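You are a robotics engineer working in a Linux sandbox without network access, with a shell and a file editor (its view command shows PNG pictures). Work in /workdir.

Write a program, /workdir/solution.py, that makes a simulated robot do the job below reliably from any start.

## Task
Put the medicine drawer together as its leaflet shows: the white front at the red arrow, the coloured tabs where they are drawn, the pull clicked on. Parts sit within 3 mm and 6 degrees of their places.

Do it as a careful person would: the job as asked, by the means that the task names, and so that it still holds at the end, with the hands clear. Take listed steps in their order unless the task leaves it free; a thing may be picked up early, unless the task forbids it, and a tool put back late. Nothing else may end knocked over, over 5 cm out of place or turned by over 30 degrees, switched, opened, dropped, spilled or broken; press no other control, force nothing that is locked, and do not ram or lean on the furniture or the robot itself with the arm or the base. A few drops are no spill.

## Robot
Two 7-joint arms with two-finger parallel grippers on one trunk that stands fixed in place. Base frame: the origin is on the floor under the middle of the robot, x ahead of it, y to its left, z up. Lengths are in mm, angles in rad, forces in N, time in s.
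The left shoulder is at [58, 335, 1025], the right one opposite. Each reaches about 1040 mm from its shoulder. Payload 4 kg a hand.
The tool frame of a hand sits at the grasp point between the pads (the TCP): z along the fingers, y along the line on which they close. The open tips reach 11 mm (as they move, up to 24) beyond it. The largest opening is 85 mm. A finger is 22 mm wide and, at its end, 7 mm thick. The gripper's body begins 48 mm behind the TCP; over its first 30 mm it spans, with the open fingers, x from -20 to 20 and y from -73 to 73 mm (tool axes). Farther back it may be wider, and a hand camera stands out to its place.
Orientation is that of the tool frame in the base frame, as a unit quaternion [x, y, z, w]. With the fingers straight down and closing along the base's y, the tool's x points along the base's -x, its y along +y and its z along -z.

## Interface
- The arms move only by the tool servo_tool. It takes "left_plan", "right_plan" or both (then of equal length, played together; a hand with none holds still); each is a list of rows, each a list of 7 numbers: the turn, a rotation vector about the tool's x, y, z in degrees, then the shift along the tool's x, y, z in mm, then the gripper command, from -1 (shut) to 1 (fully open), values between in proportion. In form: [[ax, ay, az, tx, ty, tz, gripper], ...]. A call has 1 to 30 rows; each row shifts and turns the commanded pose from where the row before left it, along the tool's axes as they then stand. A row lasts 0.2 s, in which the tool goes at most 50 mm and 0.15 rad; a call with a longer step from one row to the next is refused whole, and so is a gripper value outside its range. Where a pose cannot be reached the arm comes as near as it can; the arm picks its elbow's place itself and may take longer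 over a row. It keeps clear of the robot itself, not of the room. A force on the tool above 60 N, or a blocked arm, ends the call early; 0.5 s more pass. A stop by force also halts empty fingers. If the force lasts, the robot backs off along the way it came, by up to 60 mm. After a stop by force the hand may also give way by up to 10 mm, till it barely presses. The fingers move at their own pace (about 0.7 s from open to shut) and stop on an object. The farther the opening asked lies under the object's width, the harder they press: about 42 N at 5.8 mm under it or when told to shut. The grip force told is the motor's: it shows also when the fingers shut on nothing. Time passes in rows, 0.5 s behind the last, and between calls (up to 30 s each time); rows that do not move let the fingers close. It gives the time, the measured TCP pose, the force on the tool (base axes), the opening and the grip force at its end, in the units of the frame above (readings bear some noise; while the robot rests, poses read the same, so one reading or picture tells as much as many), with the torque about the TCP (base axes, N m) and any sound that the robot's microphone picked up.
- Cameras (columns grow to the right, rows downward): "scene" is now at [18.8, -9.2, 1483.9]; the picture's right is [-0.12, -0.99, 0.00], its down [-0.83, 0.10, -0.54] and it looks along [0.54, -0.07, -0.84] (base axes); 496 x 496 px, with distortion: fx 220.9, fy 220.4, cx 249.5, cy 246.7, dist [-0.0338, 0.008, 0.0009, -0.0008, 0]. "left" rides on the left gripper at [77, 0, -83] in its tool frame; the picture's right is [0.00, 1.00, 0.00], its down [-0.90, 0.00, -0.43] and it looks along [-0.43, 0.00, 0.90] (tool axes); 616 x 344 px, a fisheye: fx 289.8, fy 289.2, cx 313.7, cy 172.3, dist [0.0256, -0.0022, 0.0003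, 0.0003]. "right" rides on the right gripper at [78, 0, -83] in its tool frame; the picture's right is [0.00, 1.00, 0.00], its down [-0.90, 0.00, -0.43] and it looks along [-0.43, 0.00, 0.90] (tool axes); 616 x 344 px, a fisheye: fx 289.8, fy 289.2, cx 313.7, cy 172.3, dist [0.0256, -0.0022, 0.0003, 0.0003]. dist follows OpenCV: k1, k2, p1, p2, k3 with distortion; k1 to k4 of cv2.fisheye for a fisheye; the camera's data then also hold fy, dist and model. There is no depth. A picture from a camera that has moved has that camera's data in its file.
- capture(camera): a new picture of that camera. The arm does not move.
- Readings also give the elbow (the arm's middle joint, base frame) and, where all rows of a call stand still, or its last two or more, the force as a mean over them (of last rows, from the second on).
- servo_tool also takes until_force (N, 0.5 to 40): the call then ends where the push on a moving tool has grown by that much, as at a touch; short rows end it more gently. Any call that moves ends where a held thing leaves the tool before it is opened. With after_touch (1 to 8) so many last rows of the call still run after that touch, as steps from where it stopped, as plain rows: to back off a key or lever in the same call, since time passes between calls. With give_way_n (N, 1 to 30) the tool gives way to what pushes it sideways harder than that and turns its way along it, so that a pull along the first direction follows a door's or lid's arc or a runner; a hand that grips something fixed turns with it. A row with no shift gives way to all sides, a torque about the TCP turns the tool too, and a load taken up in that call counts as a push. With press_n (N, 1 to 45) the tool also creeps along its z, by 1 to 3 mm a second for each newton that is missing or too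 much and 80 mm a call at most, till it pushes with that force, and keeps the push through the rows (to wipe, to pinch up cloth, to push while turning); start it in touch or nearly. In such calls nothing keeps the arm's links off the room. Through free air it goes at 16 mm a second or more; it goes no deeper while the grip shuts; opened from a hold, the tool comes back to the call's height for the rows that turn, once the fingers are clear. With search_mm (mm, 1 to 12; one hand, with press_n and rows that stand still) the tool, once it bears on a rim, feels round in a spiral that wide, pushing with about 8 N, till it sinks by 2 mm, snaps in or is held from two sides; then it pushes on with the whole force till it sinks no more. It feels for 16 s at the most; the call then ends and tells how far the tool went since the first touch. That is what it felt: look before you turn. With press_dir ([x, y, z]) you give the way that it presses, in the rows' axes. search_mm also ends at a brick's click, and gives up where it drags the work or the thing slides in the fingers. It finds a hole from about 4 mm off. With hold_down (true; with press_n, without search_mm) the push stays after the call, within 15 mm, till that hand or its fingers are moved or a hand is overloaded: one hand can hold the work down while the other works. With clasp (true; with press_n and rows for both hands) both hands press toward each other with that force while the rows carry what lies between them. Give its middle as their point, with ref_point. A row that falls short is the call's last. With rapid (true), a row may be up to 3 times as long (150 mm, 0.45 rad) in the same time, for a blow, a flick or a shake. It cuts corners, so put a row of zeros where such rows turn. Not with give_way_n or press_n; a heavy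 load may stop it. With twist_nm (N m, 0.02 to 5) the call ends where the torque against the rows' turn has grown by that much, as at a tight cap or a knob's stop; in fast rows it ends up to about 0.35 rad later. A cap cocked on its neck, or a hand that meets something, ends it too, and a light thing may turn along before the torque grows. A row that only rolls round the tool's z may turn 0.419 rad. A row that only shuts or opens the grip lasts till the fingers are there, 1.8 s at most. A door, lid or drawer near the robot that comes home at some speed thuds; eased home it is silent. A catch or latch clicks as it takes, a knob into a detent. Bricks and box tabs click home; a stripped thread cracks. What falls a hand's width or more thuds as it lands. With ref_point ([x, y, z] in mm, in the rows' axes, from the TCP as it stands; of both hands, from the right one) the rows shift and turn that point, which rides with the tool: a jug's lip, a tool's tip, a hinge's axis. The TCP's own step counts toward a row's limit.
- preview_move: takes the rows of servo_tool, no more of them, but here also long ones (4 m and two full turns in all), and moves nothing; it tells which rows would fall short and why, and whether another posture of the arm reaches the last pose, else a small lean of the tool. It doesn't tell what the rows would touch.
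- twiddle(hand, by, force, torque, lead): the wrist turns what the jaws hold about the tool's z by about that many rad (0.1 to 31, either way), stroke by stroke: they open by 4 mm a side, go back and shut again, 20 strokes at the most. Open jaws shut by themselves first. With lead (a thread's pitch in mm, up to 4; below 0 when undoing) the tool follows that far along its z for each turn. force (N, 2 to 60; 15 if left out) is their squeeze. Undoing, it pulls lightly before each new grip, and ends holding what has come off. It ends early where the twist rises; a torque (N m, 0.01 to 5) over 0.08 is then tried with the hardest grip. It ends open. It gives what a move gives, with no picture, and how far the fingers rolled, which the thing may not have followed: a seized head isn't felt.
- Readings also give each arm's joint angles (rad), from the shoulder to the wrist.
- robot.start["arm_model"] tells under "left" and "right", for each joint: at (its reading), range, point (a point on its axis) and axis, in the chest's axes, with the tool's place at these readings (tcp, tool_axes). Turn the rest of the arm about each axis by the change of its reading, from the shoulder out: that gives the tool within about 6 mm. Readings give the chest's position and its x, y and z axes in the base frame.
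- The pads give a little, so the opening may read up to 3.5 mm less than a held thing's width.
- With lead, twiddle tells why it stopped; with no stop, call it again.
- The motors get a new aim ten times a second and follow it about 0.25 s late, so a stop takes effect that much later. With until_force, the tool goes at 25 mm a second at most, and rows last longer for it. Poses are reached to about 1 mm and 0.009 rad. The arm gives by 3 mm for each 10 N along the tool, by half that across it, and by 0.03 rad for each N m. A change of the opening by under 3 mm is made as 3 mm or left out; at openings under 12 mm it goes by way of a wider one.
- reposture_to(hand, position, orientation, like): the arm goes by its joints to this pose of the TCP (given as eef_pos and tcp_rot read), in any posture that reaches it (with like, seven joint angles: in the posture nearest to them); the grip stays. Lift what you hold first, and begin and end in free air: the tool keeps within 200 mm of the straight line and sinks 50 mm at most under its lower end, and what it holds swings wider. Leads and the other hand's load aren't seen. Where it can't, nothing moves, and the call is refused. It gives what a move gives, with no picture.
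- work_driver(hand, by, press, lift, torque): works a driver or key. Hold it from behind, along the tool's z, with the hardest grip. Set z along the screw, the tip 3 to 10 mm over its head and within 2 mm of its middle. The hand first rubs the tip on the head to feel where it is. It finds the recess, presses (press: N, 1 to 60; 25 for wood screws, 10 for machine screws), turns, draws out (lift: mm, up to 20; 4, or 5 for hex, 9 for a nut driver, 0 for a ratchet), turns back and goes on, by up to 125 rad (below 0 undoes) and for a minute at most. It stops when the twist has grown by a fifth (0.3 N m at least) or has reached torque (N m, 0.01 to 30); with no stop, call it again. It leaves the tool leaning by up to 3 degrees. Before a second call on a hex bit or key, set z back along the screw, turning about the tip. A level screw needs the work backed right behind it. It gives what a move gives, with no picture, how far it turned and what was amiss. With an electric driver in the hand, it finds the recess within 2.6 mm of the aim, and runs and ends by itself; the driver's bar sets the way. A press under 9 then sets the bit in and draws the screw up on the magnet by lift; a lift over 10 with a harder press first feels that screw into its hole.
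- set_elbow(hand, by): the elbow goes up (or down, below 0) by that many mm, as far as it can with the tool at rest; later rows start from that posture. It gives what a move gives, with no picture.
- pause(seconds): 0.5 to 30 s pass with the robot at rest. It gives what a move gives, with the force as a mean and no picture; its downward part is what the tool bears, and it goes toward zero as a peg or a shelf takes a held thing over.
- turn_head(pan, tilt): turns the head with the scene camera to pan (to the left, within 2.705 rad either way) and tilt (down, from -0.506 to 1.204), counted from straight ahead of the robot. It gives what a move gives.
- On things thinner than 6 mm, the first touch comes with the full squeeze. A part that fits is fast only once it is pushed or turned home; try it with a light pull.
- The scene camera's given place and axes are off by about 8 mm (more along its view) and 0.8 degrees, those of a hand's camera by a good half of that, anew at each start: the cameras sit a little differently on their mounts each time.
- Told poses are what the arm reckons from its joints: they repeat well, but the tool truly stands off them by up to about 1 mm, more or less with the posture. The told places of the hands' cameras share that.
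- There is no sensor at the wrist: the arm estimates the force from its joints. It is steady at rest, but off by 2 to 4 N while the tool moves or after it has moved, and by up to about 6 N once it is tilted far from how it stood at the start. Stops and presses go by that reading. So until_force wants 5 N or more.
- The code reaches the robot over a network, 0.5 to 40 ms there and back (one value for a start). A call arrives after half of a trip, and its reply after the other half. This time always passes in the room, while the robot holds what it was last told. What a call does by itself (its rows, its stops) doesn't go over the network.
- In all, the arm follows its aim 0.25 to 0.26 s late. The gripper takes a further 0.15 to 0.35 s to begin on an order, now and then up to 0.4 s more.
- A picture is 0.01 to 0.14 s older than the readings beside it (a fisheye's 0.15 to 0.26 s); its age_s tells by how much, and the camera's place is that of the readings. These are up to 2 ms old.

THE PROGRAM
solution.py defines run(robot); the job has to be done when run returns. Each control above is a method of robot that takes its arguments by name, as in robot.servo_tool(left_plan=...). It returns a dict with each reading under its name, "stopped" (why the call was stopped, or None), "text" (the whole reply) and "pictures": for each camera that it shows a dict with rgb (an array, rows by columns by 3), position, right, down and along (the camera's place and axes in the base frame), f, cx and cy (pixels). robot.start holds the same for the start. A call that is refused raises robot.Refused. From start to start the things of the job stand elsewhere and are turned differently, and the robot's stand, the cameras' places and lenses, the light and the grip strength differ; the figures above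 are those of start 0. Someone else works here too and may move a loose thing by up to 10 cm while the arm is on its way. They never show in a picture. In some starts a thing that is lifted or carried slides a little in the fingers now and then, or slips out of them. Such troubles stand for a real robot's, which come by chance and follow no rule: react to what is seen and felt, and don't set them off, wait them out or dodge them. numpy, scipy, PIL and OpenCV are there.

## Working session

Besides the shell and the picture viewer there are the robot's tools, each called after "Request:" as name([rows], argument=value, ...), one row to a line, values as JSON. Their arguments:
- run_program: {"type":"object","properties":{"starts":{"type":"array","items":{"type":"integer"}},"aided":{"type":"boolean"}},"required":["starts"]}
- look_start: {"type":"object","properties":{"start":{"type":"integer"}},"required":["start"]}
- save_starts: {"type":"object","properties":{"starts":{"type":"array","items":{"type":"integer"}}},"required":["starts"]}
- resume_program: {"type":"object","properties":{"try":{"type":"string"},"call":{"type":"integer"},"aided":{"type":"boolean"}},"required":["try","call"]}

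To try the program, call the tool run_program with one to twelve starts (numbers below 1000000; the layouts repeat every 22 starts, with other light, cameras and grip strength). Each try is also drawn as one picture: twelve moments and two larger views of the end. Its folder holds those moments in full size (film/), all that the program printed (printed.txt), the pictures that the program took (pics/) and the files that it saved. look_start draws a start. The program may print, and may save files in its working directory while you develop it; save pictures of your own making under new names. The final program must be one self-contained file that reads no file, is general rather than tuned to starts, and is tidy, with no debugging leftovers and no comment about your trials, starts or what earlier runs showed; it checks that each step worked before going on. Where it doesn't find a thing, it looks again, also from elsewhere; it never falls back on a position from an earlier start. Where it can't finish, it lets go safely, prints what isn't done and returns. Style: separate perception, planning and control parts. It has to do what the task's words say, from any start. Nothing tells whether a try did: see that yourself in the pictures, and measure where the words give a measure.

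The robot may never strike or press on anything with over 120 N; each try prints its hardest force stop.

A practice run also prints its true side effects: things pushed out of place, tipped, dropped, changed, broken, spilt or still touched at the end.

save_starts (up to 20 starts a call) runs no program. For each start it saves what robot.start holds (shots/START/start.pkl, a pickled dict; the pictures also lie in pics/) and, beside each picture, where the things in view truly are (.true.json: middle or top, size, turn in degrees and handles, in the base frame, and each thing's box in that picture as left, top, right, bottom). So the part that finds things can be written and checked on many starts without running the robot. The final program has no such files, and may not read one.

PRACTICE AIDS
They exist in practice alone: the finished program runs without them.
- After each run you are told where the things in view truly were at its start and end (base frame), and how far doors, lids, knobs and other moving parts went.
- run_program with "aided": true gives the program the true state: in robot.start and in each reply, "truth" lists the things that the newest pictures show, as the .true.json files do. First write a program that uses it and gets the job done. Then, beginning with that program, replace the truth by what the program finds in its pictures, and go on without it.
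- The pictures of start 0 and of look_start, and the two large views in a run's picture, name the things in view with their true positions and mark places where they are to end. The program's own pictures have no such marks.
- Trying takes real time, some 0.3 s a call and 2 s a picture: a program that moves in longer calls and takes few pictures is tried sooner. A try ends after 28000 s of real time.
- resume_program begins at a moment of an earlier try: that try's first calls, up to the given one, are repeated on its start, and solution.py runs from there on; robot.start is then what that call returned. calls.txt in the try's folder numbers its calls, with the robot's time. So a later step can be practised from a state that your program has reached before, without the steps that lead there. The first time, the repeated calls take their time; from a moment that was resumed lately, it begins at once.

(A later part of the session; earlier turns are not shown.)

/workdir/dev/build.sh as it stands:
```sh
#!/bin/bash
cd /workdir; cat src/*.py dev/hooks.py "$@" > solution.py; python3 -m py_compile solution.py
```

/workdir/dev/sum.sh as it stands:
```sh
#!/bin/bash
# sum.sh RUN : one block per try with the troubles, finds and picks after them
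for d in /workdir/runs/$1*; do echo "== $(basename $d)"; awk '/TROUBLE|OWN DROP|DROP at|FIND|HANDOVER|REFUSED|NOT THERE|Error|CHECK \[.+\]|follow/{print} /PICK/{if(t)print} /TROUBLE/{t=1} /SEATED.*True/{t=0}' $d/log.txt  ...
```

```bash
cd /workdir && ls runs | tail -12 && W=150 dev/sum.sh 024
```

```text
023_start4
023_start7
023_start8
023_start9
024_start0
024_start1
024_start10
024_start15
024_start17
024_start3
024_start5
024_start6
== 024_start0
205 OWN DROP second short divider [740 256 887]
216 FIND second short divider 2189 0.90 0.93 -0.59 [50 210 -0.18 0.31 0.49 -179]
233 FIND second short divider 750 0.89 0.95 -0.44 [49 209 -0.42 -0.01 0.08 0.37]
233 PICK second short divider l w4.0 tip[0 -33 29] z[0 -0.50 -0.87] x[0 -0.90 0.50] 22
370 OWN DROP blue tab [773 -93 886]
381 FIND blue tab 308 0.80 0.91 -1.01 [126 -102 4.43 1.93 -89 2.23]
402 TROUBLE the blue tab is not to be found
411 FIND blue tab 287 0.90 0.89 -1.72 [67 -108 4.37 0.23 -90 -2.52]
431 FIND blue tab 282 0.76 0.94 0.09 [68 -110 5.98 126 -4.01 -128]
431 PICK blue tab r w32 tip[5 -4 16] z[1 0 0] x[0 -1 0] 22
448 HANDOVER r w32 tip[5 -5 16] z[1 -0 0] x[-0 -1 0] l w10 tip[0 3 8] z[0 -0.71 -0.71] x[0 -0.70 0.70] [10 -190 80]
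529 TROUBLE the blue tab does not go in
546 FIND blue tab 244 0.64 0.90 -1.46 [39 111 30 178 -2.51 1.61]
567 FIND blue tab 203 0.58 0.94 0.13 [40 110 32 -1.76 -179 0.78]
567 PICK blue tab l w10 tip[0 -6 10] z[0 -0.50 0.87] x[0 -0.90 -0.50] 22
584 HANDOVER l w10 tip[0 -6 9] z[0 -0.50 0.86] x[-0 -0.90 -0.50] r w10 tip[0 1 25] z[0 -0.50 -0.87] x[0 -0.90 0.50] [10 190 115]
590 DROP at [[700 214 857] [710 121 916]]
590 TROUBLE the part slipped out of the fingers
601 FIND blue tab 388 0.77 0.90 -1.16 [11 161 9.83 89 -69 113]
624 FIND blue tab 288 0.64 0.94 -0.41 [11 162 10 52 73 -23]
624 PICK blue tab l w32 tip[5 12 16] z[1 0 0] x[0 1 0] 12
642 HANDOVER l w32 tip[5 11 16] z[1 -0 0] x[0 1 0] r w10 tip[0 -9 7] z[0 0.50 -0.87] x[0 0.90 0.50] [10 190 80]
728 OWN DROP name plate [648 -181 895]
739 FIND name plate 592 1 0.95 -0.05 [-41 -205 1.37 -0.52 -89 0.98]
756 FIND name plate 376 0.98 0.97 1.25 [-77 -205 2.72 127 1.33 126]
756 PICK name plate r w50 tip[-1 0 18] z[-1 0 0] x[-0 0 -1] 22
773 HANDOVER r w50 tip[-0 1 17] z[-1 0 -0] x[0 0 -1] l w2.0 tip[0 0 30] z[0 -0 -1] x[0 1 -0] [-40 -190 80]
== 024_start1
111 OWN DROP long divider [682 18 887]
122 FIND long divider 6309 0.79 0.88 -1.12 [-0.24 -1.87 49 -14 -14 -89]
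140 FIND long divider 2001 0.81 0.91 -0.53 [-0.29 -0.86 50 -14 -14 -89]
140 PICK long divider l w4.0 tip[0 16 24] z[0 0.26 -0.97] x[0 1 0.30] 22
189 OWN DROP first short divider [679 188 889]
200 FIND first short divider 3638 0.24 0.73 -0.85 [172 29 35 -174 -2.36 40]
220 FIND first short divider 740 0.25 0.74 -2.68 [169 -38 -8.05 -138 1.08 108]
220 TROUBLE there is no way to hold the first short divider
220 PICK second short divider l w4.0 tip[0 -33 29] z[0 -0.50 -0.87] x[0 -0.90 0.50] 22
238 OWN DROP second short divider [706 66 888]
248 FIND second short divider 5649 0.55 0.86 -3.91 [29 102 40 -26 -78 11]
268 FIND second short divider 4021 0.26 0.75 -0.01 [28 101 42 -28 -79 10]
268 PICK second short divider l w46 tip[-8 19 23] z[-0.97 0.26 0] x[-0.30 -1 0] 22
290 TROUBLE the fingers did not get hold of the second short divider
300 follow board 0.42 0.42 [0.59 -0.04 0 0 -0 -0.05]
300 follow board 0.42 0.42 [0.59 -0.03 0 0 -0 -0.05]
300 follow board 0.42 0.42 [0.59 -0.03 0 0 -0 -0.05]
300 FIND second short divider 9623 0.50 0.83 -2.42 [-5.33 119 36 -12 79 -24]
326 follow board 0.29 0.64 [4.49 0.80 0 0.01 0 -0.80]
326 follow carcass 0.28 0.61 [-4.38 -0.56 0 0 -0 0.75]
326 FIND second short divider 4331 0.30 0.80 -3.37 [-11 120 40 -7.56 89 -24]
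326 PICK second short divider l w46 tip[8 19 23] z[0.97 0.26 0] x[-0.30 1 0] 22
354 TROUBLE the fingers did not get hold of the second short divider
362 FIND second short divider 7808 0.89 0.85 -0.16 [-8.38 122 39 -11 85 -22]
382 FIND second short divider 4306 0.77 0.85 0.55 [-8.73 121 40 -11 87 -22]
382 PICK second short divider l w46 tip[8 -14 23] z[0.87 0.50 0] x[-0.50 0.90 0] 22
403 HANDOVER l w46 tip[8 -14 23] z[0.86 0.50 0] x[-0.50 0.90 0] r w4.0 tip[0 33 24] z[0 0.26 -0.97] x[0 1 0.30] [-40 190 80]
456 OWN DROP third short divider [760 116 896]
466 FIND third short divider 5638 0.87 0.92 0.06 [97 173 3.55 109 3.66 -141]
487 FIND third short divider 4059 0.73 0.90 0.10 [97 174 4.35 111 2.25 -140]
487 TROUBLE there is no way to hold the third short divider
508 FIND first short divider 647 0.65 0.77 -0.51 [121 -29 -27 -0.07 64 0.86]
508 TROUBLE there is no way to hold the first short divider
524 FIND third short divider 4060 0.77 0.91 0.43 [97 174 4.67 111 2.17 -140]
524 TROUBLE there is no way to hold the third short divider
544 FIND first short divider 387 0.85 0.79 -0.89 [119 -28 -27 -0.23 63 0.58]
544 TROUBLE there is no way to hold the first short divider
561 FIND third short divider 4073 0.92 0.93 1.26 [97 174 3.75 105 2.19 -144]
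561 PICK third short divider l w45 tip[8 40 21] z[0.96 0 -0.28] x[0 1 0] 12
579 TROUBLE the fingers did not get hold of the third short divider
587 FIND third short divider 6771 0.97 0.95 0.22 [80 173 15 -0.93 -92 -0.19]
608 FIND third short divider 4971 0.85 0.85 2.36 [80 173 15 -127 0.49 127]
608 PICK third short divider l w46 tip[2 16 23] z[1 0 0] x[0 1 0] 22
626 HANDOVER l w46 tip[2 16 22] z[1 -0.01 -0.01] x[0 1 0] r w4.0 tip[0 -19 31] z[0 0.26 -0.97] x[0 1 0.30] [10 190 80]
632 follow board 0.08 0.26 [-10 -2.31 0 0 -0 2.49]
632 follow board 0.26 0.64 [-8.64 -0.66 0 0 0 0.84]
681 FIND first short divider 67 0.40 0.38 -2.98 [119 -34 -33 -2.90 64 -6.20]
681 FIND first short divider 8 0.02 0.62 -1.98 [119 -28 -27 -0.83 63 -0.37]
681 FIND first short divider 5 0.02 0.62 -2.56 [119 -29 -27 -0.91 62 -0.63]
681 TROUBLE the first short divider is not to be found
699 FIND first short divider 2331 0.85 0.88 -0.61 [-9.52 200 -0.49 -0.17 0.14 179]
719 FIND first short divider 885 0.88 0.95 0.24 [-9.80 200 1.07 -0.07 -0.03 0.07]
719 PICK first short divider r w4.0 tip[0 -22 29] z[0 0.50 -0.87] x[0 0.90 0.50] 22
827 OWN DROP blue tab [755 -61 885]
838 FIND blue tab 351 0.68 0.92 -0.31 [79 -79 54 1.01 -0.69 -1.04]
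859 FIND blue tab 185 0.72 0.93 0.68 [79 -79 55 -0.44 0.31 178]
859 PICK blue tab r w10 tip[0 -2 13] z[0 -0.50 -0.87] x[0 -0.90 0.50] 22
905 OWN DROP pull [587 -209 891]
915 FIND pull 1432 0.61 0.96 0.38 [-131 -229 26 -3.51 -119 -2.53]
940 FIND pull 1009 0.49 0.94 1.86 [-131 -229 28 -3.42 -119 -2.66]
940 PICK pull l w62 tip[-15 0 12] z[-0.97 0 0.26] x[-0.30 0 -1] 22
960 HANDOVER l w62 tip[-15 0 12] z[-0.96 -0 0.26] x[-0.30 -0 -1] r w14 tip[0 2 29] z[0 0.26 -0.97] x[0 1 0.30] [-40 -190 80]
970 HANDOVER l w62 tip[-32 1 9] z[-0.92 0 0.38] x[-0.40 -0 -0.90] r w14 tip[0 2 29] z[0 0.26 -0.97] x[0 1 0.30] [-40 -190 115]
980 HANDOVER l w62 tip[-29 -1 10] z[-0.74 0 0.67] x[-0.70 -0 -0.70] r w14 tip[0 2 29] z[0 0.26 -0.97] x[0 1 0.30] [-40 -190 115]
1003 HANDOVER l w62 tip[-28 -1 3] z[-0.77 0 0.64] x[-0.60 0 -0.80] r w14 tip[0 2 29] z[0 0.26 -0.97] x[0 1 0.30] [-40 -190 115]
1022 HANDOVER l w62 tip[-27 -1 4] z[-0.72 0 0.70] x[-0.70 -0 -0.70] r w14 tip[0 2 29] z[0 0.26 -0.97] x[0 1 0.30] [-40 -190 115]
1023 HANDOVER l w62 tip[-27 -1 -1] z[-0.44 -0 0.90] x[-0.90 0 -0.40] r w14 tip[0 3 22] z[0 0.50 -0.87] x[0 0.90 0.50] [-40 -190 150]
1053 TROUBLE the pull could not be brought into a good hold
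1074 FIND pull 1304 0.60 0.97 0.06 [-124 266 31 -4.51 -119 12]
1097 FIND pull 1041 0.58 0.97 1.93 [-124 266 33 -5.07 -119 12]
1097 PICK pull l w62 tip[-15 0 18] z[-0.87 0 0.50] x[-0.50 0 -0.90] 22
1117 HANDOVER l w62 tip[-15 0 17] z[-0.86 0 0.50] x[-0.50 0 -0.90] r w14 tip[0 2 29] z[0 0.26 -0.97] x[0 1 0.30] [-40 190 80]
1196 TROUBLE the name plate is no longer where it was
1205 FIND name plate 375 0.72 0.81 -0.19 [-16 -268 37 178 -0.40 -9.60]
1226 FIND name plate 101 0.75 0.88 -0.03 [-20 -268 2.97 -0.31 6.57 -0.01]
1226 PICK name plate l w2.0 tip[0 -4 14] z[0 0.71 0.71] x[0 0.70 -0.70] 22
1243 HANDOVER l w2.0 tip[0 -4 14] z[0 0.71 0.71] x[-0 0.70 -0.70] r w2.0 tip[0 8 33] z[0 0.26 -0.97] x[0 1 0.30] [10 -190 115]
1249 OWN DROP name plate [698 -150 880]
1261 FIND name plate 548 0.98 0.85 0.50 [44 -170 36 162 -77 0.86]
1280 FIND name plate 278 0.92 0.94 2.31 [44 -170 38 162 -77 -0.43]
1280 PICK name plate r w2.0 tip[0 -17 21] z[0 -0.26 0.97] x[0 -1 -0.30] 22
1295 HANDOVER r w2.0 tip[0 -18 21] z[0 -0.26 0.97] x[0 -1 -0.30] l w2.0 tip[0 -0 33] z[0 -0.26 -0.97] x[0 -1 0.30] [10 -190 150]
1314 DROP at [[640 -73 906] [616 -299 1018]]
1314 TROUBLE the part slipped out of the fingers
1324 FIND name plate 560 0.99 0.91 -0.23 [-101 -190 2.61 -31 -86 -32]
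1344 FIND name plate 389 0.99 0.95 -0.41 [-100 -190 3.67 -32 -84 -31]
1344 PICK name plate r w50 tip[-1 0 18] z[-1 0 0] x[-0 0 -1] 12
1364 HANDOVER r w50 tip[-1 0 18] z[-1 0 -0] x[0 -0 -1] l w2.0 tip[0 0 30] z[0 -0 -1] x[0 1 -0] [-40 -190 80]
== 024_start10
62 OWN DROP back [693 192 899]
73 FIND back 5708 0.93 0.97 -0.36 [-20 168 6.45 1.74 -74 1.62]
92 follow board 0.53 0.54 [0.12 -0.04 0 0 -0 -0.01]
92 follow board 0.53 0.54 [0.11 -0.04 0 0 -0 -0.01]
92 follow board 0.53 0.54 [0.12 -0.04 0 0 -0 -0.01]
92 FIND back 3016 0.85 0.96 -0.03 [-20 168 4.18 1.45 -72 1.41]
92 PICK back l w50 tip[-10 -56 22] z[-0.96 0 -0.28] x[-0 -1 0] 22
109 HANDOVER l w50 tip[-10 -57 22] z[-0.96 -0 -0.28] x[0 -1 -0] r w8.0 tip[0 27 0] z[0 -0.87 0.50] x[0 -0.50 -0.90] [-40 190 115]
173 HANDOVER r w8.0 tip[0 -29 53] z[0 0.97 -0.24] x[0 0.20 1] l w8.0 tip[0 5 46] z[0 -0.87 -0.50] x[0 -0.50 0.90] [-40 190 80]
221 OWN DROP front [575 117 896]
231 FIND front 6245 0.82 0.94 0.16 [-106 97 10 -103 27 107]
252 follow board 0.54 0.53 [0.08 -0 0 0 0 -0.02]
252 follow board 0.54 0.53 [0.07 -0.01 0 0 0 -0.02]
252 follow board 0.54 0.53 [0.07 -0 0 0 0 -0.02]
252 FIND front 3269 0.80 0.97 0.03 [-106 98 10 -103 27 107]
252 PICK front l w70 tip[4 48 35] z[1 0 0] x[0 1 0] 22
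271 HANDOVER l w70 tip[4 48 35] z[1 -0 -0] x[0 1 0] r w8.0 tip[0 1 30] z[0 0.26 -0.97] x[0 1 0.30] [-40 190 115]
405 TROUBLE the long divider does not go in
421 FIND long divider 4259 0.41 0.88 0.79 [-147 -173 47 -125 -126 -4.20]
440 FIND long divider 1167 0.74 0.95 -0.45 [-147 -170 -0.42 -0.05 -0.03 -90]
440 PICK long divider l w4.0 tip[0 -0 21] z[0 -0 -1] x[0 -1 0] 22
555 TROUBLE the long divider does not go in
570 FIND long divider 4031 0.72 0.91 0.93 [-156 -170 0.94 -0.07 0 90]
589 FIND long divider 1132 0.74 0.95 -0.39 [-155 -170 -0.30 -0.02 0.10 90]
589 PICK long divider l w4.0 tip[0 0 25] z[0 -0.26 -0.97] x[0 -1 0.30] 22
704 TROUBLE the long divider does not go in
722 FIND long divider 3143 0.57 0.84 2.77 [-145 -275 5.42 56 -58 77]
741 FIND long divider 2450 0.11 0.47 1.60 [-72 -358 12 -76 -84 -64]
741 FIND long divider 178 0.22 0.53 3.83 [-140 -267 43 53 -25 66]
741 TROUBLE the long divider is not to be found
759 FIND long divider 3063 0.74 0.78 1.65 [-146 -278 1.91 4.06 -4.35 90]
777 FIND long divider 2975 0.48 0.75 2.43 [-146 -278 2.70 3.56 -3.92 89]
777 PICK long divider r w4.0 tip[0 16 21] z[0 -0 -1] x[0 -1 0] 22
852 TROUBLE the long divider does not go in
868 FIND long divider 4529 0.87 0.92 0.48 [-150 116 2.50 57 74 -58]
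887 FIND long divider 2060 0.82 0.96 -0.95 [-150 117 2.72 59 77 -57]
887 PICK long divider l w46 tip[1 -16 23] z[1 0 0] x[0 1 0] 22
906 TROUBLE the fingers did not get hold of the long divider
== 024_start15
52 OWN DROP back [668 61 899]
63 FIND back 4335 0.88 0.93 -1.13 [-11 154 41 1.87 -143 0.51]
86 FIND back 1681 0.89 0.91 -1.80 [-11 154 41 170 2.16 -56]
86 TROUBLE there is no way to hold the back
106 FIND back 1315 0.88 0.89 -1.54 [-12 154 41 170 2.16 -56]
106 TROUBLE there is no way to hold the back
125 FIND back 1301 0.86 0.89 -1.70 [-41 153 0.77 -0.39 36 1.42]
125 TROUBLE there is no way to hold the back
144 FIND back 1691 0.87 0.92 -1.65 [-11 154 41 170 2.16 -56]
144 TROUBLE there is no way to hold the back
163 FIND back 1720 0.85 0.92 -1.55 [-41 153 0.93 -0.37 36 1.42]
163 TROUBLE there is no way to hold the back
== 024_start17
18 FIND pull 1283 0.56 0.94 1.08 [-113 -208 7.71 3.24 -8.78 -31]
53 OWN DROP back [717 -25 898]
64 FIND back 6480 0.77 0.97 -1.25 [43 109 35 -40 35 25]
83 FIND back 2855 0.82 0.97 -0.40 [44 110 36 -40 35 25]
83 PICK back l w50 tip[3 -65 25] z[0.97 0.26 0] x[0.30 -1 0] 22
101 HANDOVER l w50 tip[3 -66 25] z[0.97 0.26 -0] x[0.30 -1 0] r w8.0 tip[0 14 11] z[0 -0.71 0.71] x[0 -0.70 -0.70] [10 190 115]
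156 OWN DROP front [560 119 895]
166 FIND front 2674 0.21 0.80 -0.50 [-146 220 3.13 -2.79 -12 -5.66]
188 FIND front 1628 0.42 0.94 0.42 [-138 222 16 -3.50 -103 -2.83]
188 PICK front l w52 tip[-1 0 26] z[-0.97 0.26 0] x[-0.30 -1 0] 22
205 HANDOVER l w52 tip[-1 0 26] z[-0.97 0.25 0] x[-0.30 -1 0] r w8.0 tip[0 -38 53] z[0 0.50 -0.87] x[0 0.90 0.50] [-40 190 115]
213 HANDOVER l w52 tip[-1 0 26] z[-0.96 0.24 0.15] x[-0.20 -1 0] r w8.0 tip[0 38 47] z[0 0.26 -0.97] x[0 1 0.30] [-40 190 115]
236 DROP at [[602 25 879] [544 92 1011]]
236 TROUBLE the part slipped out of the fingers
248 FIND front 4749 0.87 0.96 0.19 [-120 223 24 16 -107 23]
268 follow board 0.50 0.50 [0.01 -0.01 0 0 0 0.01]
268 follow board 0.50 0.50 [0.01 -0.01 0 0 0 0.01]
268 follow board 0.50 0.50 [0.01 -0.01 0 0 0 0.01]
268 FIND front 2503 0.97 0.98 -0.55 [-120 223 23 129 20 -91]
268 PICK front l w52 tip[2 -1 26] z[0.97 -0.26 0] x[0.30 1 0] 22
285 HANDOVER l w52 tip[2 -0 26] z[0.97 -0.25 -0] x[0.30 1 -0] r w8.0 tip[0 -37 49] z[0 0.26 -0.97] x[0 1 0.30] [-40 190 115]
332 DROP at [[680 -217 884] [509 366 1000]]
332 TROUBLE the part slipped out of the fingers
342 FIND long divider 2321 0.79 0.93 -0.11 [-11 -134 0.67 -0.07 -0.28 -89]
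362 FIND long divider 2011 0.78 0.95 -0.01 [-11 -134 0.10 0.06 0.04 90]
362 PICK long divider r w4.0 tip[0 -16 24] z[0 -0.26 -0.97] x[0 -1 0.30] 22
477 OWN DROP third short divider [798 102 891]
489 FIND third short divider 1146 0.02 0.33 -1.60 [145 -318 -6.72 -77 20 -28]
489 FIND third short divider 1019 0.62 0.65 17 [100 173 30 -49 1.71 172]
489 FIND third short divider 146 0.68 0.61 -2.63 [89 239 45 169 -1.04 46]
520 FIND third short divider 2234 0.92 0.95 -0.94 [111 197 8.79 -47 0.04 173]
520 PICK third short divider r w4.0 tip[0 -24 25] z[0 -0.26 -0.97] x[0 -1 0.30] 22
537 DROP at [[777 134 868] [472 401 1025]]
537 TROUBLE the part slipped out of the fingers
549 FIND third short divider 5063 0.94 0.94 -0.86 [113 197 19 -147 4.24 98]
567 FIND third short divider 2671 0.89 0.97 -0.17 [114 198 19 -144 3.50 101]
567 PICK third short divider l w46 tip[5 -72 24] z[0.99 0 0.14] x[0 1 0] 12
582 HANDOVER l w46 tip[4 -72 23] z[0.99 0 0.13] x[-0 1 0] r w4.0 tip[0 24 25] z[0 0.26 -0.97] x[0 1 0.30] [10 190 80]
586 DROP at [[690 140 835] [694 -19 906]]
586 TROUBLE the part slipped out of the fingers
596 FIND third short divider 2682 0.81 0.96 0.19 [79 115 4.72 -51 61 71]
613 FIND third short divider 2589 0.83 0.97 -0.39 [80 115 4.14 -63 -52 -80]
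613 PICK third short divider l w45 tip[-8 -64 21] z[-0.96 0 -0.28] x[0 1 0] 12
633 TROUBLE the fingers did not get hold of the third short divider
641 FIND third short divider 1712 0.81 0.90 1.56 [85 128 1.76 -0.38 0.69 82]
658 FIND third short divider 1178 0.79 0.95 -0.19 [86 128 -0.13 -0.05 0.14 82]
658 PICK third short divider l w4.0 tip[0 -24 25] z[0 -0.26 -0.97] x[0 -1 0.30] 22
743 OWN DROP yellow tab [740 -284 887]
753 FIND yellow tab 296 0.90 0.95 -1.21 [71 -216 4.79 -66 -70 -71]
775 FIND yellow tab 261 0.82 0.97 0.37 [54 -200 6.26 127 -0.05 126]
775 PICK yellow tab r w30 tip[-5 0 12] z[-1 0 0] x[0 0 1] 22
793 HANDOVER r w30 tip[-4 0 12] z[-1 -0 -0] x[-0 0 1] l w10 tip[0 -3 26] z[0 -0.50 -0.87] x[0 -0.90 0.50] [-40 -190 80]
882 FIND pull 980 0.50 0.98 0.93 [-113 -208 7.65 2.86 -8.29 -31]
== 024_start3
113 OWN DROP long divider [682 19 886]
124 FIND long divider 3130 0.72 0.79 -0.54 [-0.46 -0.31 5.82 0.09 0.30 -89]
143 FIND long divider 693 0.59 0.64 -1.27 [-1.22 2.70 10 2.14 -2.09 90]
143 PICK long divider r w4.0 tip[0 0 25] z[0 -0.26 -0.97] x[0 -1 0.30] 22
192 OWN DROP first short divider [719 54 889]
203 FIND first short divider 7161 0.82 0.94 -1.56 [5.93 117 40 115 27 119]
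223 FIND first short divider 3680 0.71 0.92 -2.76 [5.72 117 43 115 27 119]
223 PICK first short divider l w46 tip[-8 19 23] z[-0.97 0.26 0] x[0.30 1 0] 22
239 HANDOVER l w46 tip[-7 18 23] z[-0.97 0.26 0] x[0.30 1 0] r w4.0 tip[0 -22 29] z[0 0.50 -0.87] x[0 0.90 0.50] [-40 190 80]
360 OWN DROP third short divider [706 87 887]
371 FIND third short divider 4889 0.82 0.94 -0.55 [-4.12 99 46 -30 88 -10]
391 FIND third short divider 2342 0.61 0.93 1.41 [-3.81 99 49 -30 87 -10]
391 PICK third short divider l w46 tip[9 5 23] z[0.87 0.50 0] x[-0.50 0.90 0] 22
413 HANDOVER l w46 tip[9 5 23] z[0.87 0.50 -0] x[-0.50 0.90 -0] r w4.0 tip[0 47 31] z[0 0.26 -0.97] x[0 1 0.30] [10 190 80]
511 TROUBLE the third short divider does not go in
529 FIND third short divider 3544 0.67 0.90 -2.01 [-152 -150 48 2.03 178 -4.99]
549 FIND third short divider 1587 0.78 0.96 3.38 [-151 -150 49 -179 1.16 0.29]
549 PICK third short divider l w4.0 tip[0 -0 21] z[0 0.26 0.97] x[0 1 -0.30] 22
564 HANDOVER l w4.0 tip[0 -1 21] z[-0 0.26 0.97] x[-0 1 -0.30] r w4.0 tip[0 33 29] z[0 0.50 -0.87] x[0 0.90 0.50] [-40 -190 150]
662 OWN DROP yellow tab [691 -19 885]
672 FIND yellow tab 217 0.63 0.83 -1.36 [21 -29 11 21 39 -171]
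695 FIND yellow tab 183 0.64 0.90 1.63 [14 -57 22 -91 1.20 -0.89]
695 TROUBLE there is no way to hold the yellow tab
695 PICK blue tab r w10 tip[0 -5 9] z[0 0.50 -0.87] x[0 0.90 0.50] 22
739 FIND yellow tab 219 0.52 0.85 1.62 [14 -56 21 -90 0.79 -0.13]
739 TROUBLE there is no way to hold the yellow tab
756 FIND yellow tab 215 0.56 0.86 0.84 [14 -56 20 -89 1.06 -0.37]
756 TROUBLE there is no way to hold the yellow tab
774 FIND yellow tab 220 0.49 0.90 2.12 [15 -56 23 -2.25 -128 -125]
774 TROUBLE there is no way to hold the yellow tab
792 FIND yellow tab 216 0.46 0.90 2.51 [14 -56 22 -90 2.34 -0.68]
792 TROUBLE there is no way to hold the yellow tab
== 024_start5
18 FIND pull 868 0.60 0.94 -0.10 [-119 -240 0.16 0.45 0.34 22]
112 OWN DROP long divider [672 -66 888]
122 FIND long divider 1801 0.64 0.91 -0.05 [-10 -135 2.49 -4.17 -4.13 -90]
141 FIND long divider 1087 0.77 0.92 -0.52 [-10 -135 -0.38 -2.70 2.68 89]
141 PICK long divider r w4.0 tip[0 -16 24] z[0 -0.26 -0.97] x[0 -1 0.30] 22
223 OWN DROP second short divider [707 115 891]
233 FIND second short divider 4498 0.94 0.96 -0.34 [25 105 44 118 -31 -115]
253 FIND second short divider 2852 0.85 0.98 -0.49 [25 105 44 118 -31 -115]
253 PICK second short divider l w46 tip[2 16 23] z[1 0 0] x[0 1 0] 22
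268 HANDOVER l w46 tip[2 16 23] z[1 0 -0] x[-0 1 -0] r w4.0 tip[0 -22 29] z[0 0.50 -0.87] x[0 0.90 0.50] [10 190 80]
407 OWN DROP blue tab [757 27 885]
418 FIND blue tab 186 0.75 0.76 -1.10 [77 -44 14 -25 98 127]
442 FIND blue tab 104 0.36 0.85 -1.34 [59 -31 5.61 0.08 19 -4.05]
442 TROUBLE there is no way to hold the blue tab
462 FIND blue tab 133 0.60 0.80 -0.75 [68 -47 19 4.71 125 124]
462 TROUBLE there is no way to hold the blue tab
480 FIND blue tab 117 0.54 0.77 0.64 [68 -48 20 6.02 125 125]
480 TROUBLE there is no way to hold the blue tab
500 FIND blue tab 118 0.57 0.78 -0.66 [68 -48 19 5.86 124 125]
500 TROUBLE there is no way to hold the blue tab
520 FIND blue tab 118 0.50 0.78 0.16 [68 -48 20 5.67 124 126]
520 TROUBLE there is no way to hold the blue tab
== 024_start6
18 FIND pull 1164 0.54 0.92 -0.44 [-99 -192 8.39 -2.73 -17 -27]
50 DROP at [[620 118 828]]
50 TROUBLE the part slipped out of the fingers
62 FIND back 1479 0.87 0.92 -0.13 [-70 203 1.21 0.25 0.53 0.37]
84 follow board 0.53 0.53 [0.28 0.05 0 0.01 -0 0.01]
84 follow board 0.53 0.53 [0.27 0.06 0 0.01 -0 0.01]
84 follow board 0.53 0.53 [0.27 0.06 0 0.01 -0 0.01]
84 FIND back 1332 0.75 0.95 -0.19 [-69 204 3.11 0.04 0.14 0.23]
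84 PICK back r w8.0 tip[0 -26 40] z[0 0.71 -0.71] x[0 0.70 0.70] 12
106 OWN DROP back [717 13 895]
117 FIND back 2044 0.44 0.83 -0.94 [4.06 129 3.04 1.95 1.64 1.20]
137 follow board 0.54 0.53 [0.19 0.20 0 0.01 -0 0.04]
137 follow board 0.54 0.53 [0.19 0.20 0 0.01 -0 0.04]
137 follow board 0.54 0.53 [0.19 0.20 0 0.01 -0 0.04]
137 FIND back 1743 0.52 0.93 0.90 [-1.76 140 79 11 172 -43]
137 PICK back l w8.0 tip[0 -27 0] z[0 0.87 0.50] x[0 0.50 -0.90] 22
233 OWN DROP long divider [682 -31 885]
243 FIND long divider 4100 0.68 0.95 0.37 [-17 -48 45 -56 86 84]
261 FIND long divider 4976 0.68 0.97 -0.10 [-18 -47 45 -56 86 84]
261 PICK long divider l w46 tip[4 25 23] z[0.87 -0.50 0] x[-0.50 -0.90 0] 22
281 HANDOVER l w46 tip[3 25 22] z[0.87 -0.50 -0] x[-0.50 -0.90 0] r w4.0 tip[0 -24 24] z[0 -0.26 -0.97] x[0 -1 0.30] [-40 -190 115]
360 TROUBLE there is no free way for the right hand
377 FIND long divider 3487 0.62 0.92 -0.59 [-21 -3.10 75 -116 118 -12]
397 FIND long divider 1831 0.75 0.94 -1.36 [-9.63 -0.44 32 15 -9.10 -90]
397 PICK long divider r w4.0 tip[0 -0 21] z[0 -0 -1] x[0 1 -0] 22
417 DROP at [[669 -34 903] [506 374 1001]]
417 TROUBLE the part slipped out of the fingers
427 FIND long divider 3443 0.74 0.94 0.14 [-8.26 -2.13 31 -11 -12 88]
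447 FIND long divider 1786 0.78 0.95 -1.12 [-9.40 -1.75 31 -11 -12 88]
447 PICK long divider r w4.0 tip[0 8 21] z[0 -0 -1] x[0 -1 0] 22
581 TROUBLE the long divider does not go in
606 follow carcass 0.08 0.12 [-0.57 8.25 0 0 0 2.10]
606 follow carcass 0.08 0.26 [-20 33 0 0 0 -14]
606 follow carcass 0.26 0.76 [-2.84 4.69 -0 -0 0 -3.43]
606 FIND long divider 2929 0.67 0.92 -8.07 [-147 283 9.04 66 52 -59]
606 FIND long divider 422 0.16 0.63 5.01 [-75 256 31 -39 20 108]
606 FIND long divider 378 0.06 0.55 0.74 [153 -293 -6.99 33 1.35 174]
638 FIND long divider 6925 0.64 0.90 -8.18 [-147 283 8.97 57 -71 87]
638 FIND long divider 2750 0.21 0.47 -1.66 [-53 273 51 -88 22 81]
638 FIND long divider 2455 0.38 0.63 -2.50 [-39 -359 -1.40 -77 67 67]
678 FIND long divider 749 0.17 0.73 1.46 [-12 -350 23 -95 -97 -46]
678 FIND long divider 29 0.06 0.42 -0.74 [-39 -361 -0.73 -75 66 68]
678 FIND long divider 19 0.06 0.42 -0.48 [-39 -361 -0.87 -74 66 69]
678 TROUBLE the long divider is not to be found
700 FIND long divider 2874 0.60 0.93 -8.03 [-145 238 14 -63 -88 -73]
700 FIND long divider 336 0.10 0.64 0.93 [-92 296 26 54 66 -48]
700 FIND long divider 289 0.02 0.55 -0.20 [156 -304 -22 -16 8.32 4.77]
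725 FIND long divider 7084 0.66 0.90 -8.25 [-147 283 8.62 66 52 -59]
725 FIND long divider 2828 0.34 0.68 -2.44 [-38 -359 -1.38 -75 66 68]
761 FIND long divider 778 0.29 0.76 3.01 [-22 -351 22 -95 -95 -47]
761 TROUBLE there is no way to hold the long divider
```

```bash
cd /workdir && cp -r src old/src_ctx5 && dev/build.sh
```

```text
(no output)
```

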